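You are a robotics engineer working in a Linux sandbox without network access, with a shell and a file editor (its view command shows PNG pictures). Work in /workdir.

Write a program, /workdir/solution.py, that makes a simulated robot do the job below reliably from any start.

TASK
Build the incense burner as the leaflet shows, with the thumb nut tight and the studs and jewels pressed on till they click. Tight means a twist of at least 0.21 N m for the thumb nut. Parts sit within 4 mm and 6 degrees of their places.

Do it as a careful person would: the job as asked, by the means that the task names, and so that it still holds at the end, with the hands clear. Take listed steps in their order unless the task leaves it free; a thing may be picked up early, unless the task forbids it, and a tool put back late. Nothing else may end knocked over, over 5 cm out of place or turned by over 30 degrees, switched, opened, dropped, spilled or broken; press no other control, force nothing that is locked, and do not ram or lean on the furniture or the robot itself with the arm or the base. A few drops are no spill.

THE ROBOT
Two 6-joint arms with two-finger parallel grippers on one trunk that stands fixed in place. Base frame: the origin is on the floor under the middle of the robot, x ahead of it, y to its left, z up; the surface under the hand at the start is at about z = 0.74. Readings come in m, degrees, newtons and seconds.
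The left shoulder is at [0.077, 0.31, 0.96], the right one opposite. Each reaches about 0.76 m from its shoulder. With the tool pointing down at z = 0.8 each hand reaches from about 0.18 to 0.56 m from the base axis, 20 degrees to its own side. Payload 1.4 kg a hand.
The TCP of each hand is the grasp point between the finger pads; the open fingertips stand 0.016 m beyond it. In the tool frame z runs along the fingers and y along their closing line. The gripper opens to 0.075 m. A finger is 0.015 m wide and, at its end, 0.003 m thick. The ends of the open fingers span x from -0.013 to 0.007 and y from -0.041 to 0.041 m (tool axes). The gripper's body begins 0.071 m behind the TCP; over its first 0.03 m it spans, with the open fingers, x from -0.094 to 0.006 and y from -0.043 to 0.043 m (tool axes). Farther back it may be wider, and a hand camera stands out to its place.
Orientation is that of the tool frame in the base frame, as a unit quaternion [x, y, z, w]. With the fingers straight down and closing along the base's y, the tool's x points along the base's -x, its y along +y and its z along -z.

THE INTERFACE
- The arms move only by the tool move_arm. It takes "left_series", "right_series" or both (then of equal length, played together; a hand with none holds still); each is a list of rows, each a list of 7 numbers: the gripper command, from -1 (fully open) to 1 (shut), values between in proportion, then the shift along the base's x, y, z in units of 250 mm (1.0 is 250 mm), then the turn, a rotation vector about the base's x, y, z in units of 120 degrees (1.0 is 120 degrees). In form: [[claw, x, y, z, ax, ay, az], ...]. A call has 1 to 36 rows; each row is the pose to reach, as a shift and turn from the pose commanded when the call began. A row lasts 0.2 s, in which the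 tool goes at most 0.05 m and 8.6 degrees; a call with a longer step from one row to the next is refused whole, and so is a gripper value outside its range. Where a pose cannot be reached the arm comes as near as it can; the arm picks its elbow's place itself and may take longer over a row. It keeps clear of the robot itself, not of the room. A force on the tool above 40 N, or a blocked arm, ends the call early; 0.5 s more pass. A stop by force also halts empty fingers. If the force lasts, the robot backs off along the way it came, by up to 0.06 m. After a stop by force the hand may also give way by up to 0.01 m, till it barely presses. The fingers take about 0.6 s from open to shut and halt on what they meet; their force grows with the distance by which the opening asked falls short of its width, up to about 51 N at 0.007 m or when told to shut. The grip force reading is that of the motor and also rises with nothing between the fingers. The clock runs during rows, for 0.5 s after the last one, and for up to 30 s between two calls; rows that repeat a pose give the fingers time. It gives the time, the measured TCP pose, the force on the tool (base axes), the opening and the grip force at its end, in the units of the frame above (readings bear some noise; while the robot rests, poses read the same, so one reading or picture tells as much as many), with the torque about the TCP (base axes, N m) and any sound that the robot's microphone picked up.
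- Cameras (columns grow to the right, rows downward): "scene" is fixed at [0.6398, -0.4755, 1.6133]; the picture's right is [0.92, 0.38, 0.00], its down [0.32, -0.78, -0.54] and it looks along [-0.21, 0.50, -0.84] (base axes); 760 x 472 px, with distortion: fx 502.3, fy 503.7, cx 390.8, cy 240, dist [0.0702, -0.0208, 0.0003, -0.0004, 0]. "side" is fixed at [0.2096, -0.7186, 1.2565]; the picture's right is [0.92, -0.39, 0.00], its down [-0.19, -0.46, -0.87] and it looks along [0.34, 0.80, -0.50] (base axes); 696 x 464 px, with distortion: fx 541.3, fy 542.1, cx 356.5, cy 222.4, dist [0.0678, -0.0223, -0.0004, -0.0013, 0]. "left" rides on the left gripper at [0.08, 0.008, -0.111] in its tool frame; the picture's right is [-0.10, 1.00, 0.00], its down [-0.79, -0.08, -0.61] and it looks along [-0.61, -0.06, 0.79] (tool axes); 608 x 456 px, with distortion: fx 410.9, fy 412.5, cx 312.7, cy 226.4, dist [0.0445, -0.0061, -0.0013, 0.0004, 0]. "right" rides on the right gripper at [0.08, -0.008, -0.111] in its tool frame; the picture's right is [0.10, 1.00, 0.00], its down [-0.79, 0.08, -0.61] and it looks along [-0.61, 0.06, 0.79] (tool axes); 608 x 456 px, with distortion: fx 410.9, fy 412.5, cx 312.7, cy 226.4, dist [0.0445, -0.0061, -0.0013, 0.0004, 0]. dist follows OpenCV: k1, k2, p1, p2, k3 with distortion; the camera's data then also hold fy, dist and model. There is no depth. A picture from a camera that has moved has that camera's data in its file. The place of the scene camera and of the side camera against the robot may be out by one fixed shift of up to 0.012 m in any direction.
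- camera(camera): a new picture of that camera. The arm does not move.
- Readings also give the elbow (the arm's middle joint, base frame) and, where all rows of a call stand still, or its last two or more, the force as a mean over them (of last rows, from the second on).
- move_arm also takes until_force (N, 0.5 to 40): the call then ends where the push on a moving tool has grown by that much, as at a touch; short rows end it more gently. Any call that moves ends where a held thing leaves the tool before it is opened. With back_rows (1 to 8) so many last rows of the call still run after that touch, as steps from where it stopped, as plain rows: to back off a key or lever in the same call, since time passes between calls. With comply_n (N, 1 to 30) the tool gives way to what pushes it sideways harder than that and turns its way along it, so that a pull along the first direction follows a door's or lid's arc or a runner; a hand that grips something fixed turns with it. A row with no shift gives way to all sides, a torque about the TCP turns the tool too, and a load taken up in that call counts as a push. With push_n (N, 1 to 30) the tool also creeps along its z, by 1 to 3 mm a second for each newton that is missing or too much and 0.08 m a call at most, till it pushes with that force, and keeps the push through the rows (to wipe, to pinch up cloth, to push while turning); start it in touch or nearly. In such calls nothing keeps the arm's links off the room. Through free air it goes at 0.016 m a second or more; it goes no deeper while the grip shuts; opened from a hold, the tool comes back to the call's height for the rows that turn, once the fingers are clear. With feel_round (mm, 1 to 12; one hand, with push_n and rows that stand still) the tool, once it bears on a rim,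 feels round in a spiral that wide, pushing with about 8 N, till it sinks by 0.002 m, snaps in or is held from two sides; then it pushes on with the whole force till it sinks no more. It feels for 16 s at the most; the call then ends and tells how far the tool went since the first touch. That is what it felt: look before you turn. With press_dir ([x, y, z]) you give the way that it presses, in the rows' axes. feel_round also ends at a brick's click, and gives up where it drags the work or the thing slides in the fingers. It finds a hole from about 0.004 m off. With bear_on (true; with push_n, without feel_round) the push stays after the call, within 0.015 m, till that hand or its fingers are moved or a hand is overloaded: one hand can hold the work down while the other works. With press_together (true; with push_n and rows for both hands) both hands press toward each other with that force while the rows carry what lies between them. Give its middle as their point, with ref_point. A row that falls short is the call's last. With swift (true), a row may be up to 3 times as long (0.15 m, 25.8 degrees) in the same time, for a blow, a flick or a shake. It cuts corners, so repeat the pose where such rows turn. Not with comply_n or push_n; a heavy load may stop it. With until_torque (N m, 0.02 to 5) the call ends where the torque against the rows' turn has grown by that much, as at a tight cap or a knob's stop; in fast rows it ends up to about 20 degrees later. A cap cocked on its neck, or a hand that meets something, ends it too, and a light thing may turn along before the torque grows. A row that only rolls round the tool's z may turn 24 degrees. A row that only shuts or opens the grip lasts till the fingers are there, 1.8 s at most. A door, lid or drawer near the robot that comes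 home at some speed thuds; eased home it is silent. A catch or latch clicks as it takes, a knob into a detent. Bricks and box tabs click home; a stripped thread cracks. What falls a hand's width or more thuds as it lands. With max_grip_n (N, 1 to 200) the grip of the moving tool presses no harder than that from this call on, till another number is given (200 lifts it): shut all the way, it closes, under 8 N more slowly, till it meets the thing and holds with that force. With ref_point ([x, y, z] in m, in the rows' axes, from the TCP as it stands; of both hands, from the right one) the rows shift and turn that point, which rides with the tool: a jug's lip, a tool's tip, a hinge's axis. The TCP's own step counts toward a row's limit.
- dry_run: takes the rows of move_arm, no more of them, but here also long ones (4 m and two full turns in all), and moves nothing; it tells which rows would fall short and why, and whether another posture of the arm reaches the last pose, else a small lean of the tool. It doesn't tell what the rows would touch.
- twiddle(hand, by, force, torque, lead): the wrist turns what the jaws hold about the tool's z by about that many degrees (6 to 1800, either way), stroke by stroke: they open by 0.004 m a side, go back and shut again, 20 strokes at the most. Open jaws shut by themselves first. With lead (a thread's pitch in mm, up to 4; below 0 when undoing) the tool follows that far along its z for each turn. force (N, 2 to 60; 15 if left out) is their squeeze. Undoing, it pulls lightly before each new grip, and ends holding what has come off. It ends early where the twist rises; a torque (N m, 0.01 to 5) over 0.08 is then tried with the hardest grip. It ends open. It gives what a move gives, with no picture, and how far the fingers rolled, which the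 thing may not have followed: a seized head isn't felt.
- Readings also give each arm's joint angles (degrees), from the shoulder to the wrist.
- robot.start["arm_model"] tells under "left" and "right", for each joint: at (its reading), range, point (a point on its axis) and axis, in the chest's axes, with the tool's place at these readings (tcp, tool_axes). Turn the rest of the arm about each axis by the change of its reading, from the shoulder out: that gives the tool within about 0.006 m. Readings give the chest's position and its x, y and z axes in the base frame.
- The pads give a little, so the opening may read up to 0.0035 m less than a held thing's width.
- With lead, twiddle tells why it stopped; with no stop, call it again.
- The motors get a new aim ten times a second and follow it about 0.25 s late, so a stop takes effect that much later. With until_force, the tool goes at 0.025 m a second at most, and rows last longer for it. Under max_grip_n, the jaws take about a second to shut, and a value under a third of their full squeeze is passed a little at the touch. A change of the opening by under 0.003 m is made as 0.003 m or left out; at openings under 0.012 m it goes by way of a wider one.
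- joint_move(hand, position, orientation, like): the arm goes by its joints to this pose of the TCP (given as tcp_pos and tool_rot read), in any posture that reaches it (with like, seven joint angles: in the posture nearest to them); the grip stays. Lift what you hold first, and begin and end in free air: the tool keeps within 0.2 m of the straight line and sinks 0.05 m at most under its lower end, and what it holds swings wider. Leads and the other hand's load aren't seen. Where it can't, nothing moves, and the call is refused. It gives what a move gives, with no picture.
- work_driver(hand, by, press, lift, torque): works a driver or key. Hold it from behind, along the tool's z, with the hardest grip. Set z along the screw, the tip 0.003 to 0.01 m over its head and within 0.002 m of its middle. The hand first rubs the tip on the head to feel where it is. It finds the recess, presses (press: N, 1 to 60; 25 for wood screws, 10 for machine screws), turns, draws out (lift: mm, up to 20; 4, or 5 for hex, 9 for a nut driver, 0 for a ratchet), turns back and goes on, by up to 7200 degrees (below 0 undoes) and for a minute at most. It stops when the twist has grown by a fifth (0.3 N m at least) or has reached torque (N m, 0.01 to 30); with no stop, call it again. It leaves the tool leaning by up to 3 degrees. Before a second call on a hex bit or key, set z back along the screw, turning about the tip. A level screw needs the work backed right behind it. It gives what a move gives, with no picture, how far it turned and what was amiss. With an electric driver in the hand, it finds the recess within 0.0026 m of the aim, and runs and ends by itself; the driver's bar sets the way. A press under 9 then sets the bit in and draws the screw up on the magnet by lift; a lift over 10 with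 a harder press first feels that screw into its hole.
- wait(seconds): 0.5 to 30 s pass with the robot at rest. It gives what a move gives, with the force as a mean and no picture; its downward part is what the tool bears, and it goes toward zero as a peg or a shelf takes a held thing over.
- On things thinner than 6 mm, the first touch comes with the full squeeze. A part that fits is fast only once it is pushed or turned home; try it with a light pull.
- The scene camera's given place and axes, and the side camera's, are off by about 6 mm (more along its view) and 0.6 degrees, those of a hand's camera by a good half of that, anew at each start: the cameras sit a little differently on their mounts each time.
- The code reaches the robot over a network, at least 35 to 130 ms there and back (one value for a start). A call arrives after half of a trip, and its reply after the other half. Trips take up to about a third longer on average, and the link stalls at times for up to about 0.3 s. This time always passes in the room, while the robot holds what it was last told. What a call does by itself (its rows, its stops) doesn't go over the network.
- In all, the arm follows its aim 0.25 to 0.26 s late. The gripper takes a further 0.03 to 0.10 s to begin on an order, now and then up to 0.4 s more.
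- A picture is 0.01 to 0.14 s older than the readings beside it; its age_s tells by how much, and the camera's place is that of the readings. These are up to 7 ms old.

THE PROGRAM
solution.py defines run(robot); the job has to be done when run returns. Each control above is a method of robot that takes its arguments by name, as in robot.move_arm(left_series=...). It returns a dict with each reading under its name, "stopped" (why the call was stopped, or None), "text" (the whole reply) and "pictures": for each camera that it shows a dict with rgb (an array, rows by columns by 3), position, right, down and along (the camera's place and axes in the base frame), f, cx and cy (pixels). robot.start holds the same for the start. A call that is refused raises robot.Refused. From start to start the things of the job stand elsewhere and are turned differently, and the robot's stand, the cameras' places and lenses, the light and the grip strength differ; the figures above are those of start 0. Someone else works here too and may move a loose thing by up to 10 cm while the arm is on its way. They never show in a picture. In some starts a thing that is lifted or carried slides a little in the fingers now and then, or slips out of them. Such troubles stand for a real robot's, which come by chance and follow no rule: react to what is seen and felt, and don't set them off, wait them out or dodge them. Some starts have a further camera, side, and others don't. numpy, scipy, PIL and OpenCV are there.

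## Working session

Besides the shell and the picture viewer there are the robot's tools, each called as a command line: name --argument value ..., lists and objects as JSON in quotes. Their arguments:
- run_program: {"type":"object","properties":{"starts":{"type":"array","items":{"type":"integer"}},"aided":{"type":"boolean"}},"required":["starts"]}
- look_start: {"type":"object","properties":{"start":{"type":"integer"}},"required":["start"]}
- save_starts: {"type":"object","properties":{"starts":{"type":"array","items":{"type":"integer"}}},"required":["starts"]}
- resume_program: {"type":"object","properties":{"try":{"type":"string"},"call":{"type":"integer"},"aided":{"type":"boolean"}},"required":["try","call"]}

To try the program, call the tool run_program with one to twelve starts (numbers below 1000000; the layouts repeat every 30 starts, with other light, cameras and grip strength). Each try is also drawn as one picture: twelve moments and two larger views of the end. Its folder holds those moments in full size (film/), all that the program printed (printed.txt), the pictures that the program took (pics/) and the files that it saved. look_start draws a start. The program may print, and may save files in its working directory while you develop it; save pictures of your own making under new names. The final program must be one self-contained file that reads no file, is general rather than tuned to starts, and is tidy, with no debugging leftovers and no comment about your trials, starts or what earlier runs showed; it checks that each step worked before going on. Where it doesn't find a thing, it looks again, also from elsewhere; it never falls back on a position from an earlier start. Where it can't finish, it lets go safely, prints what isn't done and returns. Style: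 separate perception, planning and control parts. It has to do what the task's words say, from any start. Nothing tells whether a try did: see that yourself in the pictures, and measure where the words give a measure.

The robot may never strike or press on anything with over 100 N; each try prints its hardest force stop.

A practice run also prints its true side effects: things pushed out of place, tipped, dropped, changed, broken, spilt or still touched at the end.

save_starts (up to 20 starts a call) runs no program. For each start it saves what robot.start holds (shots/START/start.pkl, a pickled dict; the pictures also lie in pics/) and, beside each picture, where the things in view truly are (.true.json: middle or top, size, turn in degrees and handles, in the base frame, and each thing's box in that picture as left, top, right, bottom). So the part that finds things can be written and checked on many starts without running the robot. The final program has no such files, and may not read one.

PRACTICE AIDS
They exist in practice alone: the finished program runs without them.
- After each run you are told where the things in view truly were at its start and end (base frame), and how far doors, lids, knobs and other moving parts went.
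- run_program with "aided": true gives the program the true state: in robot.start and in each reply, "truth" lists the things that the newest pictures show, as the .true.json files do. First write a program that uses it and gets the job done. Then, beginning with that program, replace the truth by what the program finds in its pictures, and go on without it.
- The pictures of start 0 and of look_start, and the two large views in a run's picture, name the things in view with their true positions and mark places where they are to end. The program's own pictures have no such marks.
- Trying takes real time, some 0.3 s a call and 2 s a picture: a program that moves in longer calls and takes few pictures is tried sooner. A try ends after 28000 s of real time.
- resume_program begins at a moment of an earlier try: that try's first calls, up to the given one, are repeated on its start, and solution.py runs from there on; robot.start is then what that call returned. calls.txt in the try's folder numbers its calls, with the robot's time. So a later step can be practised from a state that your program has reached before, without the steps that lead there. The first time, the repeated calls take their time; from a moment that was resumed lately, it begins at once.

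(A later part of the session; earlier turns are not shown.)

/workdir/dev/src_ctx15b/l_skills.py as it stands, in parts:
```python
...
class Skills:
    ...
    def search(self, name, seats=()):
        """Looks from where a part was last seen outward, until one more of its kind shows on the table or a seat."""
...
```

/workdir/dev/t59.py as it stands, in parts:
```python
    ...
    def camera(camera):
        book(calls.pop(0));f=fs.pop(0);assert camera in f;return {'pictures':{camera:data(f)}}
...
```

View /workdir/dev/v.png

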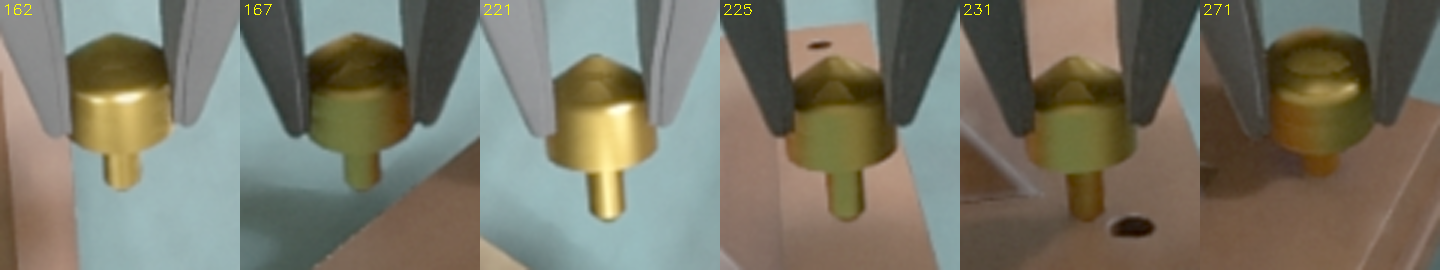

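```bash
cd /workdir; cat > dev/t65.py <<'E'
import glob,re,numpy as np,collections
R=[]
for f in sorted(glob.glob('runs/0[45]*/log.txt')):
    if f[5:8] in('055','056'): continue
    st=None
    for l in open(f):
        if '## move' in l: what=l.split()[3];st=None
        if '## pass' in l and what=='stud': st=dict(f=f[5:17],call=l.split()[0],gap=None,end=None);R.append(st)
        if st is None or st['end']: continue
        m=re.search(r'gap \w 0.0 -> (\S+)',l)
        if m and st['gap'] is None: st['gap']=float(m[1])
        if 'DONE' in l: st['end']='done'
        if 'SETBACK' in l: st['end']=re.sub(r'.*: the held','held',l.split('SETBACK')[1].strip())[:30]+l.split()[0]
g=np.array([r['gap'] for r in R if r['end']=='done' and r['gap']]);print(len(R),len(g),np.percentile(g,[0,1,5,25,50,75,95,100]))
for r in R:
    if r['end']!='done' or r['gap']<11.6: print(*r.values())
E
python dev/t65.py | cut -c1-120 | head -40
cat > solution.py <<'E'
import numpy as np
from scipy.spatial.transform import Rotation as Ro
def run(robot):
    for i in range(3):
        r=robot.wait(seconds=2);c=robot.camera(camera='left')
        print(r['left_finger_gap'],r['left_grasp_force'],r['left_tcp_pos'],[(e['centre'],e.get('tilt')) for e in c.get('truth',[]) if 'stud' in e['name'] and e['centre'][1]>.05])
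E
```

```text
288 261 [11.5 11.6 11.7 11.8 12.  12.1 12.2 12.4]
040_start213 [156] 12.3 the right arm falls short of i[195]
040_start219 [207] 11.5 done
043_start202 [175] None held thing left the tool; the [176]
043_start202 [188] None the left arm falls short of it[197]
043_start224 [143] 11.5 done
043_start227 [235] None the right arm was stopped (sto[240]
043_start231 [133] None the left arm was stopped (stop[142]
043_start231 [143] 11.8 the stud has shifted in the fi[170]
043_start231 [198] 3.4 None
043_start231 [235] 11.8 the stud has shifted in the fi[266]
043_start231 [453] 3.0 None
043_start231 [497] 11.8 the stud has shifted in the fi[528]
043_start231 [556] 3.4 None
043_start231 [600] 11.8 the foot is not where it was[622]
046_start245 [398] None held thing left the tool; the [399]
046_start245 [427] 3.4 None
046_start246 [154] None a pose is out of the left arm'[158]
046_start250 [110] 12.0 the stud does not find its way[265]
046_start250 [538] 3.4 None
046_start250 [574] None the left arm was stopped (stop[587]
046_start250 [588] 11.8 the foot is not where it was[609]
051_start258 [177] None held thing left the tool; the [178]
051_start262 [249] 12.2 the left arm falls short of it[289]
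054_start269 [154] 12.2 the foot is not where it was[175]
054_start274 [264] 12.0 held thing left the tool; the [283]
054_start308 [357] 12.0 the foot is not where it was[388]
057_start258 [119] 0.0 the stud is not in the fingers[131]
057_start272 [139] 12.0 the foot is not where it was[160]
057_start338 [148] None held thing left the tool; the [149]
```

resume_program --try "058_start279" --call 225 --aided true

```text
start 279: the program ran to its end; ended at 354 s after 6 calls; force stops 0; side effects: none; picture: runs/059_start279/film.png
truly, at the start (base frame, m): burner foot middle [0.532, 0.075, 0.822], turned 72.0 degrees; brass band middle [0.328, 0.464, 0.745], turned -146.0 degrees; turned bead middle [0.425, 0.387, 0.756], turned -173.0 degrees; brass band middle [0.584, 0.482, 0.745], turned 14.0 degrees; flared neck middle [0.656, 0.347, 0.752], turned 65.0 degrees; square capital middle [0.582, 0.231, 0.753], turned -105.0 degrees; thick washer middle [0.439, 0.231, 0.743], turned 123.0 degrees; burner body middle [0.643, -0.101, 0.79], turned -105.0 degrees; brass liner middle [0.605, -0.319, 0.758], turned -39.0 degrees; iron grate middle [0.479, -0.246, 0.75], turned 95.0 degrees; pierced lid middle [0.487, -0.345, 0.766], turned -153.0 degrees; thumb nut middle [0.524, 0.341, 0.747], turned 148.0 degrees; brass corner stud middle [0.488, -0.039, 0.749], turned 180.0 degrees; red jewel middle [0.429, 0.321, 0.746], turned 170.0 degrees; brass corner stud middle [0.398, 0.066, 0.749], turned -49.0 degrees; red jewel middle [0.295, 0.222, 0.746], turned -143.0 degrees
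truly, at the end (base frame, m): burner foot middle [0.367, 0.038, 0.822], turned 91.0 degrees; brass band middle [0.328, 0.464, 0.745], turned -146.0 degrees; turned bead middle [0.425, 0.387, 0.756], turned -173.0 degrees; brass band middle [0.584, 0.482, 0.745], turned 14.0 degrees; flared neck middle [0.656, 0.347, 0.752], turned 65.0 degrees; square capital middle [0.582, 0.231, 0.753], turned -105.0 degrees; thick washer middle [0.439, 0.231, 0.743], turned 123.0 degrees; burner body middle [0.643, -0.101, 0.79], turned -105.0 degrees; brass liner middle [0.605, -0.319, 0.758], turned -39.0 degrees; iron grate middle [0.479, -0.246, 0.75], turned 95.0 degrees; pierced lid middle [0.487, -0.345, 0.766], turned -153.0 degrees; thumb nut middle [0.524, 0.341, 0.747], turned 148.0 degrees; brass corner stud middle [0.488, -0.039, 0.749], turned 180.0 degrees; red jewel middle [0.429, 0.321, 0.746], turned 170.0 degrees; brass corner stud middle [0.426, -0.019, 0.762], turned 119.0 degrees; red jewel middle [0.295, 0.222, 0.746], turned -143.0 degrees
0.0111 56.1 [0.3103, 0.0971, 0.8099] []
0.0111 55.8 [0.3103, 0.0971, 0.8099] []
0.0027 0.0 [0.3103, 0.0971, 0.8099] []
```

```bash
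cd /workdir; cp dev/solution_058.py solution.py
```

```text
(no output)
```

```bash
cd /workdir; cat > dev/t66.py <<'E'
import glob,re,numpy as np,collections
R=[]
for f in sorted(glob.glob('runs/0[45]*/log.txt')):
    if f[5:8] in('055','056'): continue
    st=None;what=None
    for l in open(f):
        if '## move' in l: what=l.split()[3];st=[]
        m=re.search(r'gap (\w) 0.0 -> (\S+) (\S+)',l)
        if m and what=='stud' and st is not None: st+=[float(m[2]),float(m[3])]
        if 'DONE stud' in l and st and len(st)==4 and st[0]<5: R.append(st);st=None
R=np.array(R);print(len(R),R.mean(0),R.std(0),np.percentile(R[:,2]-R[:,0],[0,1,5,50,95,100]),np.corrcoef(R.T).round(2),np.percentile(R[:,3],[0,50,100]))
A=np.c_[np.ones(len(R)),R[:,3]];c=np.linalg.lstsq(A,R[:,2],rcond=None)[0];print(c,np.percentile(R[:,2]-A@c,[0,1,5,50,95,100]))
E
python dev/t66.py; sed -n '208,222p' runs/058_start279/calls.txt | tr '\n' ';'
cat > solution.py <<'E'
def run(robot):
    print(robot.start.get('left_finger_gap'),robot.start.get('left_grasp_force'),robot.start.get('right_finger_gap'))
    for i in range(6):
        r=robot.wait(seconds=.5)
        print(r['left_finger_gap'],r['left_grasp_force'],r['right_finger_gap'],r['right_grasp_force'])
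E
```

```text
259 [ 3.28030888 54.67760618 11.98146718 54.64324324] [0.13935282 3.34264023 0.18106338 3.31104136] [8.1 8.2 8.3 8.7 9.1 9.3] [[ 1.   -0.15  0.   -0.15]
 [-0.15  1.   -0.06  0.99]
 [ 0.   -0.06  1.   -0.06]
 [-0.15  0.99 -0.06  1.  ]] [49.5 55.  60.3]
[ 1.21754989e+01 -3.55088285e-03] [-0.47416388 -0.38636471 -0.29340966  0.01056732  0.23403866  0.41802418]
208 321.9 s camera;209 323.1 s move_arm;210 326.3 s move_arm;211 326.4 s camera;212 327.4 s move_arm;213 328.7 s move_arm;214 328.8 s camera;215 329.8 s move_arm;216 330.7 s move_arm;217 331.9 s move_arm;218 333.0 s move_arm;219 334.2 s move_arm;220 335.8 s move_arm;221 335.8 s camera;222 339.2 s move_arm;
```

resume_program --try "058_start279" --call 217

```text
start 279: the program ran to its end; ended at 338 s after 6 calls; force stops 0; side effects: bu stud2 is still touched; picture: runs/060_start279/film.png
truly, at the start (base frame, m): burner foot middle [0.532, 0.075, 0.822], turned 72.0 degrees; brass band middle [0.328, 0.464, 0.745], turned -146.0 degrees; turned bead middle [0.425, 0.387, 0.756], turned -173.0 degrees; brass band middle [0.584, 0.482, 0.745], turned 14.0 degrees; flared neck middle [0.656, 0.347, 0.752], turned 65.0 degrees; square capital middle [0.582, 0.231, 0.753], turned -105.0 degrees; thick washer middle [0.439, 0.231, 0.743], turned 123.0 degrees; burner body middle [0.643, -0.101, 0.79], turned -105.0 degrees; brass liner middle [0.605, -0.319, 0.758], turned -39.0 degrees; iron grate middle [0.479, -0.246, 0.75], turned 95.0 degrees; pierced lid middle [0.487, -0.345, 0.766], turned -153.0 degrees; thumb nut middle [0.524, 0.341, 0.747], turned 148.0 degrees; brass corner stud middle [0.488, -0.039, 0.749], turned 180.0 degrees; red jewel middle [0.429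, 0.321, 0.746], turned 170.0 degrees; brass corner stud middle [0.398, 0.066, 0.749], turned -49.0 degrees; red jewel middle [0.295, 0.222, 0.746], turned -143.0 degrees
truly, at the end (base frame, m): burner foot middle [0.367, 0.038, 0.822], turned 91.0 degrees; brass band middle [0.328, 0.464, 0.745], turned -146.0 degrees; turned bead middle [0.425, 0.387, 0.756], turned -173.0 degrees; brass band middle [0.584, 0.482, 0.745], turned 14.0 degrees; flared neck middle [0.656, 0.347, 0.752], turned 65.0 degrees; square capital middle [0.582, 0.231, 0.753], turned -105.0 degrees; thick washer middle [0.439, 0.231, 0.743], turned 123.0 degrees; burner body middle [0.643, -0.101, 0.79], turned -105.0 degrees; brass liner middle [0.605, -0.319, 0.758], turned -39.0 degrees; iron grate middle [0.479, -0.246, 0.75], turned 95.0 degrees; pierced lid middle [0.487, -0.345, 0.766], turned -153.0 degrees; thumb nut middle [0.524, 0.341, 0.747], turned 148.0 degrees; brass corner stud middle [0.488, -0.039, 0.749], turned 180.0 degrees; red jewel middle [0.429, 0.321, 0.746], turned 170.0 degrees; brass corner stud middle [0.426, -0.019, 0.762], turned 119.0 degrees; red jewel middle [0.295, 0.222, 0.746], turned -143.0 degrees
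0.0111 55.6 0.0034
0.0111 56.1 0.0034 55.9
0.0111 55.8 0.0034 55.9
0.0111 56.2 0.0034 56.5
0.0111 55.5 0.0034 56.1
0.0111 55.8 0.0034 55.8
0.0111 55.9 0.0034 55.9
```

```bash
cd /workdir; cp dev/solution_058.py solution.py; sed -n 200,330p src/m_fitting.py | grep -n "class \|def \|torque\|TORQUE" | head -50
```

```text
4:class StudFitting(PressFitting):
9:    def enter(self):
14:class ScrewFitting(FineFitting):
20:    def enter(self):
27:    def drive_home(self):
33:class Reworking:
36:    def __init__(self, skills, thing, seat):
49:    def hold(self):
54:class Lifting(Reworking):
57:    def run(self):
62:class Pressing(Reworking):
65:    def run(self):
75:class Twisting(Reworking):
78:    def bear(self, force):
81:    def turn(self, angle, **options):
84:    def look(self):
91:class Tightening(Twisting):
100:    def twist(self):
101:        return self.arms.reply[f'{self.side}_wrist_torque'][2]
103:    def grip(self):
116:    def quick_stroke(self):
120:            self.turn(-2 * self.HALF_STROKE, until_torque=self.TOUCHING_TWIST)
126:    def firm_stroke(self):
```

```bash
cd /workdir; sed -n 274,362p src/m_fitting.py; grep -n "def is_loose" -A3 src/h_world.py; grep -n "def hear" -A14 src/h_world.py
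```

```text
class Twisting(Reworking):
    """Turns a part that sits on the rod, bearing on it so that the foot does not turn along."""

    def bear(self, force):
        self.arms.bear(self.side, self.seat.push(force))

    def turn(self, angle, **options):
        self.arms.turn(self.side, self.seat.pose, angle, **options)

    def look(self):
        self.world.touched(self.side)
        for thing in self.world.landmarks():
            self.world.belief.loosen(thing, sliding(0, 2.5))
        return self.skills.confirm_foot(self.side)


class Tightening(Twisting):
    """Runs the thumb nut down stroke by stroke, and tightens it."""

    HALF_STROKE = 90
    STROKES = 22
    TOUCHING_TWIST, FINAL_TWIST = 0.12, 0.44
    LIGHT_PUSH = 6.0

    @property
    def twist(self):
        return self.arms.reply[f'{self.side}_wrist_torque'][2]

    def grip(self):
        """Winds the open hand back and takes hold of the nut."""
        nut = self.thing
        self.turn(self.HALF_STROKE + self.hand.joints[5])
        self.world.belief.loosen(nut, np.diag(spread([0, 0, 0.6], 0) ** 2))
        self.world.track(self.look(), nut)
        upright = self.seat.pose @ shift(z=self.seat.error(nut)[2])
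        tool = nut.shape.alike(upright, self.hand.pose @ inverse(self.grasp.tool)) @ self.grasp.tool
        self.arms.settle(self.side, tool, UP, 1.5 * MM, 1.8 * MM)
        self.arms.set_gap(self.side, 0.0)
        if abs(self.hand.gap - self.grasp.width) > 4 * MM:
            raise Setback('the nut is not in the fingers')

    def quick_stroke(self):
        """Tells whether the nut has met the washer."""
        self.bear(self.LIGHT_PUSH)
        try:
            self.turn(-2 * self.HALF_STROKE, until_torque=self.TOUCHING_TWIST)
        except Setback:
            return True
        self.bear(0)
        return False

    def firm_stroke(self):
        """Turns on in small steps; tells whether the twist has come up to the final one."""
        self.bear(self.seat.force)
        turned = 0.0
        while self.twist < self.FINAL_TWIST and turned < 2 * self.HALF_STROKE:
            step = 3.5 if self.twist > 0.18 else 6.5
            self.turn(-step)
            turned += step
        tight = self.twist >= self.FINAL_TWIST
        self.turn(5)
        self.bear(0)
        return tight

    def run(self):
        arms, side, opened = self.arms, self.side, self.grasp.opened(12 * MM)
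        arms.gap_asked[side] = opened
        self.skills.come_to(side, self.station.tool, self.station.lift, opened)
        stages = [self.quick_stroke, self.firm_stroke]
        for _ in range(self.STROKES):
            self.grip()
            if stages[0]():
                del stages[0]
            arms.set_gap(side, opened)
            if not stages:
                self.look()
                self.skills.back_off(side)
                self.look()
                return
        raise Setback('the nut does not get tight')


class Squaring(Twisting):
    """Turns the capital, which the nut drags round within its play, back into line with the foot."""

    NEAR_ENOUGH = 1.5

    @property
    def askew(self):
74:    def is_loose(self, thing):
75-        return thing.parent is None and thing is not self.foot
76-
77-    def riders(self, frame):
51:    def hear(self, sound):
52-        """Books a click, or the pop with which it comes undone, for the stud or jewel that is nearest to a hand."""
53-        parts = [thing for thing in self.named('stud') + self.named('jewel')
54-                 if thing.parent is not None and (thing in self.clicked) == (sound == 'pop')]
55-        parts.sort(key=lambda thing: min(norm(thing.middle - hand.pose[:3, 3]) for hand in self.hands.values()))
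56-        self.clicked ^= set(parts[:1])
57-
58-    def add_camera(self, picture, mount=None):
59-        if mount is None:
60-            frame, sigmas = Frame(None, picture.nominal), spread(8, 0.6)
61-        else:
62-            frame, sigmas = Frame(self.hands[picture.name], mount), spread(0.15, 0.03)
63-        self.cameras[picture.name] = self.belief.add(frame, np.diag(sigmas ** 2))
64-
65-    def fixed_cameras(self):
```

```bash
cd /workdir && cmp solution.py dev/solution_058.py && wc -l src/*.py && grep -n "def close_on" -A75 src/l_skills.py
```

```text
   145 src/a_geometry.py
   202 src/b_shapes.py
    44 src/c_parts.py
   163 src/d_robot.py
   255 src/e_picture.py
   182 src/f_detect.py
   147 src/g_belief.py
   373 src/h_world.py
   150 src/i_routes.py
   368 src/j_plans.py
   202 src/k_arms.py
   340 src/l_skills.py
   381 src/m_fitting.py
   268 src/n_job.py
  3220 total
222:    def close_on(self, side, thing, grasp, lift):
223-        """Brings the open fingers round a thing and shuts them; if the gap is wrong, once more higher or lower."""
224-        world, arms, hand, away = self.world, self.arms, self.world.hands[side], unit(lift)
225-        loose = world.is_loose(thing)
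226-        arms.set_gap(side, grasp.opened(14 * MM))
227-        self.come_to(side, thing.pose @ grasp.tool, lift, arms.gap_asked[side])
228-        self.confirm_lie(side, thing)
229-        if loose and not self.planner.can_take(thing, side, grasp):
230-            raise Setback(f'the {thing.name} cannot be taken as planned')
231-        arms.settle(side, moved(thing.pose @ grasp.tool, lift), away, 4 * MM, 10 * MM)
232-        arms.nudge(side, moved(thing.pose @ grasp.tool, away * 10 * MM))
233-        self.confirm(side, thing)
234-        arms.settle(side, moved(thing.pose @ grasp.tool, away * 10 * MM), away, 3 * MM, 8 * MM)
235-        for _ in range(2):
236-            arms.settle(side, thing.pose @ grasp.tool, away, 1.8 * MM, 1 * MM, most_push=10 if loose else math.inf)
237-            if norm((thing.pose @ grasp.tool - hand.pose)[:3, 3]) > 5 * MM:
238-                break
239-            arms.set_gap(side, FULL_GAP if grasp.inside else 0.0)
240-            excess = hand.gap - grasp.width
241-            if abs(excess) < 4 * MM and hand.gap > 1.2 * MM:
242-                return
243-            if not loose or grasp.inside:
244-                break
245-            self.open_up(side)
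246-            thing.local = moved(thing.local, UP * math.copysign(2.5 * MM, excess))
247-        if loose:
248-            world.lay(thing, thing.pose, 4, 20)
249-            if is_tilted(thing.pose):
250-                world.fallen.add(thing.name)
251-        self.foot_astray |= thing is world.foot
252-        raise Setback(f'the {thing.name} is not in the fingers')
253-
254-    def take(self, side, thing, grasp, lift):
255-        hand = self.world.hands[side]
256-        self.close_on(side, thing, grasp, lift)
257-        self.world.seize(thing, hand, grasp.tool)
258-        self.loads[side] = Load(thing, grasp, hand.gap)
259-
260-    def pick(self, side, thing, grasp):
261-        if by_stud_head(thing, grasp):  # this hand would look along the stud, where one lie is like another
262-            viewer = self.view(thing.middle, unit(thing.pose[:3, 2] * [1, 1, 0]))
263-            if viewer:
264-                self.confirm_lie(viewer, thing)
265-        self.park(OTHER[side])
266-        self.take(side, thing, grasp, along_pads(thing.pose @ grasp.tool, UP) * pick_rise(thing))
267-        self.look(side, thing)
268-        way_out, down = self.ways_out[side], self.world.hands[side].pose
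269-        self.back_off(side)
270-        if not self.world.holds(self.arms.picture(side), thing):
271-            self.ways_out[side] = way_out
272-            self.book_slip(side)
273-            self.arms.nudge(side, down)
274-            raise Setback(f'the {thing.name} has not come along')
275-
276-    def press(self, side, thing, seat):
277-        """Presses a part ever harder until it clicks, and then opens the fingers while they still bear on it."""
278-        arms = self.arms
279-        with contextlib.suppress(Setback):
280-            for force in np.linspace(14, seat.force, 5):
281-                if thing not in self.world.clicked:
282-                    arms.bear(side, seat.push(force), moved(arms.aim[side], -seat.away * MM))
283-        self.world.touched(side)
284-        arms.bear(side, seat.push(4))
285-        if thing in self.world.clicked:
286-            self.open_up(side)
287-
288-    def open_up(self, side):
289-        self.arms.set_gap(side, self.ways_out[side][2])
290-
291-    def let_go(self, side, onto):
292-        self.world.belief.attach(self.loads.pop(side).thing, onto)
293-
294-    def pass_over(self, side, meeting):
295-        load, taker = self.loads[side], OTHER[side]
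296-        thing = load.thing
297-        self.go_to(side, meeting.giving)
```

```bash
cd /workdir && cat src/n_job.py
```

```text
# =============================================================================
# The job
# =============================================================================

ROD_TOP, THREAD_TOP = 143.5, 164


class Step:
    """A line of the leaflet: parts of one kind go to these places on another part. Lengths are millimetres."""

    def __init__(self, name, base, places, rise, gate, play, force=0, fitting=Fitting):
        self.name, self.base, self.places, self.fitting = name, base, places, fitting
        self.measures = rise * MM, gate * MM, play * MM, force

    def guides(self, world):
        """What a part has to be in line with: the part that it goes on and, if it lies loose there, the foot too."""
        return world.named(self.base) + [world.foot] * (self.fitting is Placing)

    def seats(self, world):
        base = world.named(self.base)[0]
        to_middle = np.mean([(guide.pose - base.pose)[:2, 3] for guide in self.guides(world)], 0) @ base.pose[:2, :2]
        return [Seat(self.name, base, shift(*to_middle) @ place, *self.measures) for place in self.places]


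def on_rod(name, height, top=ROD_TOP, force=0, fitting=Fitting):
    return Step(name, 'foot', [at_mm(0, 0, height)], THREAD_TOP + 14 - height, top - height, 0.5, force, fitting)


CAPITAL, NUT = on_rod('capital', 119.7, ROD_TOP, 22), on_rod('nut', 151.7, THREAD_TOP, 22, ScrewFitting)
LEAFLET = [
    Step('stud', 'foot', [q @ STUD_SEAT for q in QUARTERS], 25, 9.9, 0.3, 32, StudFitting),
    Step('jewel', 'foot', [q @ JEWEL_SEAT for q in QUARTERS], 22, 6.4, 0.3, 32, JewelFitting),
    on_rod('band', 44), on_rod('bead', 54), on_rod('band', 86), on_rod('neck', 96), CAPITAL,
    on_rod('washer', 145.7, THREAD_TOP), NUT,
    Step('body', 'capital', [at_mm(0, 0, 10)], 50, 16, 1.2),
    Step('liner', 'body', [at_mm(0, 0, 56.3)], 58, 8, 5.5, fitting=Placing),
    Step('grate', 'liner', [at_mm(0, 0, 3.6)], 55, 25, 3.6, fitting=Placing),
    Step('lid', 'liner', [at_mm(0, 0, 30)], 29, 6.1, 2.5, fitting=Placing),
]


class Job:
    MOVES_PER_CHORE, MOVES_PER_SEARCH = 30, 5
    MOST_REWORKS = 4
    MOST_ASIDE, MOST_ASKEW = 2.3 * MM, math.radians(2.7)

    def __init__(self, robot):
        self.skills = Skills(robot)
        self.world, self.planner = self.skills.world, self.skills.planner
        self.site, self.nut_tight, self.reworks = None, False, collections.Counter()
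        self.latest, self.hemmed_in, self.doubted = None, set(), set()

    def picks(self, thing):
        return [pick for pick in self.planner.picks(thing) if pick.side in self.skills.free_sides()]

    def bring(self, side, seats):
        """Gets a held part into a hand that reaches one of the seats; gives that hand, the seat and the setting."""
        skills, planner = self.skills, self.planner
        load = skills.loads[side]
        setting = cheapest(planner.setting(load.thing, side, load.grasp, seat).then(0, seat=seat) for seat in seats)
        if setting:
            return setting.then(0, side=side)
        meeting = cheapest(planner.meeting(load.thing, side, load.grasp, seat) for seat in seats[:4] if load.tries < 5)
        if not meeting:
            return Option()
        skills.pass_over(side, meeting)
        load = skills.loads[OTHER[side]]
        return cheapest(planner.setting(load.thing, OTHER[side], load.grasp, seat).then(0, seat=seat, side=OTHER[side])
                        for seat in seats)

    def put_aside(self, side, seats=()):
        load, planner = self.skills.loads[side], self.planner
        keep_clear = [] if self.site is None else [Thing(self.world.foot.shape, self.site)]
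        if load.thing is self.world.foot:
            spots = [self.site[:3, 3] * [1, 1, 0]]
            seats = seats or planner.table_seats(load.thing, spots)[:1]
        else:
            spots = planner.free_spots(load.thing, [side], keep_clear)
        setting = self.bring(side, seats) or self.bring(side, planner.table_seats(load.thing, spots))
        if not setting:
            stop = planner.makeshift(load.thing, side, load.grasp, spots)
            setting = stop and self.bring(side, [stop.seat])
            self.world.fallen.add(load.thing.name)
        if not setting:
            raise Setback(f'there is no room to put the {load.thing.name} down')
        self.skills.lay_down(setting.side, setting)

    def move(self, option, what):
        if not option:
            raise Setback(f'the {what} cannot be taken')
        self.skills.pick(option.side, option.thing, option.grasp)
        if option.seat.base is None:
            self.put_aside(option.side, [option.seat])

    def clear_away(self, thing, *keep_clear):
        planner, picks = self.planner, self.picks(thing)
        spots = planner.free_spots(thing, [cheapest(picks).side], keep_clear, 3) if picks else []
        option = cheapest(planner.carry(picks, seat) for seat in planner.table_seats(thing, spots))
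        if not option:
            self.hemmed_in.add(thing)
        self.move(option, thing.name)

    def make_room(self, thing):
        """Moves away whatever lies nearest to a part that no hand gets at."""
        self.hemmed_in.add(thing)
        gaps = {other: norm((other.middle - thing.middle)[:2]) - other.shape.size for other in self.world.things
                if other.parent is None and other.name in GRASPS and other not in self.hemmed_in}
        if min(gaps.values(), default=math.inf) > 0.15:
            raise Setback(f'no hand gets at the {thing.name}')
        nearest = min(gaps, key=gaps.get)
        if nearest is self.world.foot:
            self.place_foot()
        else:
            self.clear_away(nearest, Thing(nearest.shape, nearest.pose), Thing(self.world.foot.shape, shift(*thing.middle)))

    def place_foot(self, spins=None):
        """Stands the foot where both arms can work on it, once the parts that lie there are out of the way."""
        planner, foot = self.planner, self.world.foot
        self.skills.take_stock()
        site = planner.site(foot, self.hemmed_in)
        if not site:
            self.hemmed_in.clear()
            raise Setback('there is no room for the foot')
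        self.site = site.pose
        for thing in site.in_the_way:
            self.clear_away(thing, Thing(foot.shape, site.pose))
        if norm((foot.pose - site.pose)[:3, 3]) > 0.05:
            self.skills.scan_at(site.pose[:3, 3] + UP * HOVER)
        if not planner.is_clear(foot, site.pose):
            raise Setback('the place for the foot is not clear')
        seat = Seat('foot', None, foot.shape.alike(site.pose, foot.pose), 2 * HOVER, spins=spins)
        self.move(planner.carry(self.picks(foot), seat), 'foot')

    def turn_foot(self, seats):
        foot = self.world.foot
        standing, spins = foot.local, []
        for spin in QUARTERS[1:]:
            foot.local = standing @ spin
            spins += [spin] if any(map(self.planner.reaches, seats)) else []
        foot.local = standing
        self.place_foot(spins)

    def fetch(self, name, seats):
        """Takes up a part; where no way is found, or the ways keep failing, looks anew and then makes room."""
        planner = self.planner
        things = [thing for thing in self.world.named(name) if self.world.is_loose(thing)]
        if not things:
            return self.skills.search(name, seats if name in self.world.fallen else ())
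        thing, picks = min(((thing, self.picks(thing)) for thing in things), key=lambda entry: cheapest(entry[1]).cost)
        option = cheapest(planner.straight(picks, seat) for seat in seats)
        if option.cost > 2 * STRAINED:
            option = cheapest([option, planner.relay(thing, picks, seats[0]).then(-STRAINED / 2)])
        option = option or planner.righting(thing, picks).then(0, seat=seats[0])
        if option and planner.unrest * planner.random.random() < 2.8:
            return self.move(option, name)
        self.doubted ^= {name}
        if name not in self.doubted:
            return self.make_room(thing)
        self.skills.lose(thing)
        return self.skills.search(name)

    def advance(self, step, seats):
        """Makes the next move toward filling one of the seats."""
        skills, self.latest = self.skills, step
        for side, load in list(skills.loads.items()):
            if load.thing.name != step.name or load.tries >= step.fitting.TRIES_PER_GRIP:
                self.put_aside(side)
        if self.site is None or (step.base == 'foot' and norm((self.world.foot.pose - self.site)[:3, 3]) > 0.03):
            self.place_foot()
        handy = list(filter(self.planner.reaches, seats))
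        if not handy and len(step.places) > 1:
            return self.turn_foot(seats)
        if not skills.loads:
            self.fetch(step.name, handy or seats)
        for side in list(skills.loads):
            setting = self.bring(side, handy or seats)
            if not setting:
                return self.put_aside(side)
            step.fitting(skills, setting.side, setting.seat, setting).run()
        return None

    def occupant(self, seat):
        return next((thing for thing in self.world.named(seat.name)
                     if thing.parent is seat.base and norm(seat.error(thing)[:3]) < 15 * MM), None)

    def unclicked(self):
        return [thing for step in LEAFLET if issubclass(step.fitting, PressFitting) for thing in self.world.named(step.name)
                if thing.parent is self.world.foot and thing not in self.world.clicked]

    def may_rework(self, thing):
        return not self.skills.loads and self.reworks[thing] < self.MOST_REWORKS

    def rework(self, kind, seat):
        self.reworks[self.occupant(seat)] += 1
        kind(self.skills, self.occupant(seat), seat).run()

    def tighten(self, seat):
        Tightening(self.skills, self.occupant(seat), seat).run()
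        self.nut_tight = True

    def sits_amiss(self, thing, step, seat):
        error = seat.error(thing)
        aside = max(norm((thing.pose - guide.pose)[:2, 3]) for guide in step.guides(self.world))
        return (max(aside, abs(error[2])) > self.MOST_ASIDE * (1 + 0.1 * self.reworks[thing])
                or norm(error[3:]) > self.MOST_ASKEW)

    def chores(self):
        """Yields what is still to be done, in the leaflet's order: words for it, a method and its arguments."""
        for step in LEAFLET:
            seats = step.seats(self.world)
            for seat, thing in zip(seats, map(self.occupant, seats)):
                if thing is not None and self.may_rework(thing):
                    if thing in self.unclicked():
                        yield f'press a {step.name} home', self.rework, (Pressing, seat)
                    elif step is self.latest and step.base != 'foot' and self.sits_amiss(thing, step, seat):
                        yield f'set the {step.name} right', self.rework, (Lifting, seat)
            empty = [seat for seat in seats if self.occupant(seat) is None]
            if empty:
                yield f'fit {len(empty)} more {step.name}', self.advance, (step, empty)
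            if step is NUT:
                if not self.nut_tight:
                    yield 'tighten the nut', self.tighten, seats
                seat, = CAPITAL.seats(self.world)
                capital = self.occupant(seat)
                if (abs(seat.error(capital)[5]) > self.MOST_ASKEW and self.world.riders(capital) == [capital]
                        and self.may_rework(capital)):
                    yield 'square up the capital', self.rework, (Squaring, seat)

    def build(self):
        """Works through the chores; after a setback it clears up and goes about the chore another way."""
        moves, setbacks, trouble = collections.Counter(), collections.Counter(), 'it takes too many moves'
        for words in iter(lambda: next(self.chores(), [None])[0], None):
            if moves[words] >= self.MOVES_PER_CHORE:
                raise Setback(f'could not {words}: {trouble}')
            self.planner.unrest = min(0.1 * moves[words] + 0.4 * setbacks[words], 4.0)
            moves[words] += 1
            try:
                self.skills.recover()
                for _, method, arguments in itertools.islice(self.chores(), 1):
                    method(*arguments)
            except Exception as setback:  # a computation that fails is one more setback
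                moves[words] += self.MOVES_PER_SEARCH * isinstance(setback, Missing)
                setbacks[words] += 1
                trouble = setback

    def withdraw(self):
        """Puts down whatever is still held, and takes the hands clear of the work."""
        for _ in range(5):
            try:
                self.skills.recover()
                for side in list(self.skills.loads):
                    self.put_aside(side)
                for side in SIDES:
                    self.skills.park(side)
                return
            except Setback:
                self.planner.unrest += 0.4


def run(robot):
    job = Job(robot)
    try:
        job.skills.survey()
        job.build()
        print('The incense burner is built.', *(f'One {thing.name} has not clicked.' for thing in job.unclicked()))
    except Setback as setback:
        print(f'The incense burner is not finished from this step of the leaflet on: {setback}.')
    job.withdraw()
```

```bash
cd /workdir && cat src/l_skills.py
```

```text
# =============================================================================
# Control: looking, picking, passing and laying down
# =============================================================================

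# Postures of the left arm from which its camera sees its half of the table; the right arm's are their mirror images.
SURVEY_POSTURES = np.array([(-10, -15, 118, 77, 0, 0), (-23, -7, 111, 60, 0, 52), (0, 11, 92, 77, 0, 0),
                            (3, 23, 76, 66, 0, -27), (7, 2, 103, 60, 0, -53), (-8, 20, 81, 79, 0, -83),
                            (-36, 2, 102, 75, 0, -81)], float)


class Load:
    """What a hand holds, how, and at which reading of its gap."""

    def __init__(self, thing, grasp, gap):
        self.thing, self.gap, self.planned = thing, gap, grasp
        self.tries = self.stalls = 0

    @property
    def grasp(self):
        grasp = self.planned.spun(np.eye(4))
        grasp.tool = inverse(self.thing.local)
        return grasp


class Skills:
    def __init__(self, robot):
        self.world = World()
        self.arms = Arms(robot, self.world)
        self.planner = Planner(self.world, Room(self.world))
        self.loads = {}
        self.ways_out = {}  # for a hand that is at work: the way it came, from what posture, and with what gap
        self.foot_astray = False

    def free_sides(self):
        return [side for side in SIDES if side not in self.loads]

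    def go(self, side, joints):
        route = plan_route(self.planner.obstacles(side, other_joints=None), joints)
        if route is None:
            raise Setback(f'there is no clear way for the {side} arm')
        self.arms.follow(side, route)

    def go_to(self, side, pose):
        self.go(side, self.arms.joints_for(side, pose))

    def park(self, side):
        if joint_distance(self.world.hands[side].joints, PARKED) > 0.04:
            self.go(side, PARKED)

    def come_to(self, side, tool, lift, gap):
        """Goes to where the straight way to a pose begins."""
        start = self.arms.joints_for(side, moved(tool, lift))
        self.go(side, start)
        self.ways_out[side] = unit(lift), start, gap

    def back_off(self, side):
        arms, hand, (away, start, gap) = self.arms, self.world.hands[side], self.ways_out[side]
        if arms.push[side].any():
            arms.bear(side, np.zeros(3))
        if side not in self.loads and arms.gap_asked[side] != gap:
            arms.relax(side)
            arms.set_gap(side, gap)
        height = (hand.pose_at(start) - hand.pose)[:3, 3] @ away
        if height > 5 * MM:
            straight = hand.joints_for(moved(hand.pose, away * height))
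            arms.glide(side, tool_pose(side, start if straight is None else straight), 2 + int(height / 0.015))
        del self.ways_out[side]

    def survey(self):
        world, arms = self.world, self.arms
        shots = {name: arms.picture(name, data) for name, data in arms.robot.start['pictures'].items()}
        for side in SIDES:
            first = shots.pop(side)
            arms.gap_asked[side] = 35 * MM
            arms.follow(side, [PARKED])
            second = arms.picture(side)
            world.add_camera(first, find_mount([(p, p.finger_gap) for p in (first, second)], first.mount))
            arms.set_gap(side, 5 * MM)
        for name, picture in shots.items():
            world.add_camera(picture)
        self.scan('scene')
        for side, sign in SIDES.items():
            for posture in SURVEY_POSTURES:
                arms.follow(side, [posture * [sign, 1, 1, 1, sign, sign]])
                self.scan(side)
            arms.follow(side, [PARKED])
        if not world.named('foot'):
            self.search('foot')
        world.foot = world.named('foot')[0]

    def scan(self, name):
        picture = self.arms.picture(name)
        self.world.detect(picture)
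        self.world.map_table(picture)
        self.planner.room = Room(self.world)
        return picture

    def view(self, point, across=(0, 0, 0)):
        """Brings a free hand's camera near a point; gives that hand, or None."""
        option = self.planner.viewpoint(point, self.free_sides(), across)
        if not option:
            return None
        self.park(OTHER[option.side])
        self.arms.gap_asked[option.side] = FULL_GAP
        self.go_to(option.side, option.tool)
        return option.side

    def scan_at(self, point):
        side = self.view(point)
        return side and self.scan(side)

    def search(self, name, seats=()):
        """Looks from where a part was last seen outward, until one more of its kind shows on the table or a seat."""
        world, known = self.world, set(self.world.attested(name))
        last = np.append(world.last_seen[name].middle[:2] if name in world.last_seen else [0.4, 0.0], TABLE_Z)
        points = [last + 0.08 * quarter[:3, 0] for quarter in QUARTERS] + list(world.cells[6::14, 4::18].reshape(-1, 3))
        points = [p for p in points if self.planner.room.holds(p[0] - 0.05, p[1], -0.1)]
        points.sort(key=lambda p: norm(p - last))
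        for point in [last] + [seat.pose[:3, 3] for seat in seats] + points:
            picture = self.scan_at(point + UP * SHAPES[name].high[2])
            if len(known) == COUNTS[name] or not known.issuperset(world.attested(name)):
                return
            if picture and seats and world.track_foot(picture) and any(world.shows_on(picture, seat) for seat in seats):
                return
        world.fallen.add(name)
        raise Missing(f'no further {name} is to be seen')

    def take_stock(self):
        """Looks for every part whose place is not known."""
        for name in GRASPS:
            if len(self.world.attested(name)) < COUNTS[name]:
                with contextlib.suppress(Missing):
                    self.search(name)

    def inspect(self, side, thing):
        """Makes sure that a part which was let go on the work is there, if need be from other sides."""
        for attempt in range(3):
            if side is not None and self.world.track(self.confirm_foot(side), thing):
                return
            self.planner.unrest += attempt
            side = self.view(thing.middle) if attempt < 2 else None
        self.world.fallen.add(thing.name)
        self.lose(thing)
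        raise Setback(f'the {thing.name} is not on its seat')

    def look(self, side, *things):
        picture = self.arms.picture(side)
        return [self.world.track(picture, thing) for thing in things]

    def lose(self, thing):
        if thing in self.world.attested(thing.name):
            self.world.last_seen[thing.name] = thing
        self.world.lay(thing, thing.pose, 5, 5)
        if thing is self.world.foot:
            self.foot_astray = True
        else:
            for each in self.world.riders(thing):
                self.world.forget(each)

    def has_slipped(self, side):
        gap = self.loads[side].gap
        return abs(self.world.hands[side].gap - gap) > min(0.6 * gap, 5 * MM)

    def book_slip(self, side):
        thing = self.loads.pop(side).thing
        self.world.fallen.add(thing.name)
        self.lose(thing)

    def find_foot(self):
        """Looks for the foot from above with each hand in turn, and with the fixed cameras."""
        world = self.world
        for side, turn in itertools.product(SIDES, (0, 25, -25)):
            self.park(OTHER[side])
            if side not in self.loads:
                self.arms.gap_asked[side] = 5 * MM if turn else FULL_GAP
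            toward = np.clip(heading(world.foot.middle - arm_base(side)), -50, 50)
            self.go(side, PARKED + [toward, 0, 0, 0, 0, turn])
            if any(world.find_foot(self.arms.picture(name)) for name in [side] + world.fixed_cameras()):
                self.foot_astray = False
                return
        raise Setback('the foot is not to be seen')

    def confirm_foot(self, side):
        """Makes sure that the foot is where it should be, as far as this hand's camera or a fixed one can tell."""
        world, picture = self.world, self.arms.picture(side)
        if world.track_foot(picture):
            return picture
        overviews = [self.arms.picture(name) for name in world.fixed_cameras()]
        telling = list(filter(world.track_foot, overviews))
        if side in self.loads and self.loads[side].thing.shape.size > 50 * MM:
            for overview in telling:
                world.track(overview, self.loads[side].thing)
        if telling:
            return picture
        if not any(map(world.find_foot, overviews)):
            glimpse = world.fit(picture, world.foot)
            if glimpse is None or glimpse.count < 40:
                return picture
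            self.foot_astray = True
        raise Setback('the foot is not where it was')

    def confirm(self, side, thing):
        """Makes sure that a thing is where it should be; if not, books what the picture shows instead."""
        world = self.world
        if thing is world.foot:
            return self.confirm_foot(side)
        picture = self.arms.picture(side)
        if world.is_loose(thing):
            world.track(picture, world.foot)
        if world.track(picture, thing):
            return picture
        if world.is_loose(thing):
            self.lose(thing)
            world.detect(picture)
        raise Setback(f'the {thing.name} is not where it was')

    def confirm_lie(self, side, thing):
        picture = self.confirm(side, thing)
        if self.world.is_loose(thing) and self.world.lies_otherwise(picture, thing):
            raise Setback(f'the {thing.name} lies another way round')

    def close_on(self, side, thing, grasp, lift):
        """Brings the open fingers round a thing and shuts them; if the gap is wrong, once more higher or lower."""
        world, arms, hand, away = self.world, self.arms, self.world.hands[side], unit(lift)
        loose = world.is_loose(thing)
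        arms.set_gap(side, grasp.opened(14 * MM))
        self.come_to(side, thing.pose @ grasp.tool, lift, arms.gap_asked[side])
        self.confirm_lie(side, thing)
        if loose and not self.planner.can_take(thing, side, grasp):
            raise Setback(f'the {thing.name} cannot be taken as planned')
        arms.settle(side, moved(thing.pose @ grasp.tool, lift), away, 4 * MM, 10 * MM)
        arms.nudge(side, moved(thing.pose @ grasp.tool, away * 10 * MM))
        self.confirm(side, thing)
        arms.settle(side, moved(thing.pose @ grasp.tool, away * 10 * MM), away, 3 * MM, 8 * MM)
        for _ in range(2):
            arms.settle(side, thing.pose @ grasp.tool, away, 1.8 * MM, 1 * MM, most_push=10 if loose else math.inf)
            if norm((thing.pose @ grasp.tool - hand.pose)[:3, 3]) > 5 * MM:
                break
            arms.set_gap(side, FULL_GAP if grasp.inside else 0.0)
            excess = hand.gap - grasp.width
            if abs(excess) < 4 * MM and hand.gap > 1.2 * MM:
                return
            if not loose or grasp.inside:
                break
            self.open_up(side)
            thing.local = moved(thing.local, UP * math.copysign(2.5 * MM, excess))
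        if loose:
            world.lay(thing, thing.pose, 4, 20)
            if is_tilted(thing.pose):
                world.fallen.add(thing.name)
        self.foot_astray |= thing is world.foot
        raise Setback(f'the {thing.name} is not in the fingers')

    def take(self, side, thing, grasp, lift):
        hand = self.world.hands[side]
        self.close_on(side, thing, grasp, lift)
        self.world.seize(thing, hand, grasp.tool)
        self.loads[side] = Load(thing, grasp, hand.gap)

    def pick(self, side, thing, grasp):
        if by_stud_head(thing, grasp):  # this hand would look along the stud, where one lie is like another
            viewer = self.view(thing.middle, unit(thing.pose[:3, 2] * [1, 1, 0]))
            if viewer:
                self.confirm_lie(viewer, thing)
        self.park(OTHER[side])
        self.take(side, thing, grasp, along_pads(thing.pose @ grasp.tool, UP) * pick_rise(thing))
        self.look(side, thing)
        way_out, down = self.ways_out[side], self.world.hands[side].pose
        self.back_off(side)
        if not self.world.holds(self.arms.picture(side), thing):
            self.ways_out[side] = way_out
            self.book_slip(side)
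            self.arms.nudge(side, down)
            raise Setback(f'the {thing.name} has not come along')

    def press(self, side, thing, seat):
        """Presses a part ever harder until it clicks, and then opens the fingers while they still bear on it."""
        arms = self.arms
        with contextlib.suppress(Setback):
            for force in np.linspace(14, seat.force, 5):
                if thing not in self.world.clicked:
                    arms.bear(side, seat.push(force), moved(arms.aim[side], -seat.away * MM))
        self.world.touched(side)
        arms.bear(side, seat.push(4))
        if thing in self.world.clicked:
            self.open_up(side)

    def open_up(self, side):
        self.arms.set_gap(side, self.ways_out[side][2])

    def let_go(self, side, onto):
        self.world.belief.attach(self.loads.pop(side).thing, onto)

    def pass_over(self, side, meeting):
        load, taker = self.loads[side], OTHER[side]
        thing = load.thing
        self.go_to(side, meeting.giving)
        self.look(side, thing)
        load.tries += 1
        away = thing.pose[:3, :3] @ load.planned.away
        clear = self.arms.joints_for(side, moved(self.world.hands[side].pose, away * HOVER))
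        self.take(taker, thing, meeting.grasp, thing.pose[:3, :3] @ meeting.grasp.away * HOVER)
        self.ways_out[side] = away, clear, load.planned.opened(6 * MM)
        del self.loads[side], self.ways_out[taker]
        self.back_off(side)
        self.look(taker, thing)
        self.park(side)

    def lay_down(self, side, setting):
        load = self.loads[side]
        self.park(OTHER[side])
        self.come_to(side, setting.tool, setting.lift, load.grasp.opened(10 * MM))
        goal = setting.tool @ load.thing.local
        for height in (4 * MM, -3 * MM, -3 * MM):
            if (load.thing.pose - goal)[2, 3] > 1.5 * MM:
                self.look(side, load.thing)
                self.arms.glide(side, self.arms.aim_for(side, moved(goal @ load.grasp.tool, UP * height)), 4)
        if (load.thing.pose - goal)[2, 3] > (4 + 2 * load.stalls) * MM:
            load.stalls += 1
            raise Setback(f'the {load.thing.name} does not get down to the table')
        self.let_go(side, None)
        self.world.lay(load.thing, load.thing.pose, 3, 3)
        if by_stud_head(load.thing, load.planned):
            self.arms.slacken(side)
        self.back_off(side)
        self.confirm(side, load.thing)

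    def recover(self):
        """After a setback: books what has slipped out of the fingers, and brings the hands into free air."""
        for side, load in list(self.loads.items()):
            if load.thing in self.world.clicked:
                self.let_go(side, self.world.foot)
            elif self.has_slipped(side):
                self.book_slip(side)
        for side in list(self.ways_out):
            self.back_off(side)
        if self.foot_astray:
            self.find_foot()
```

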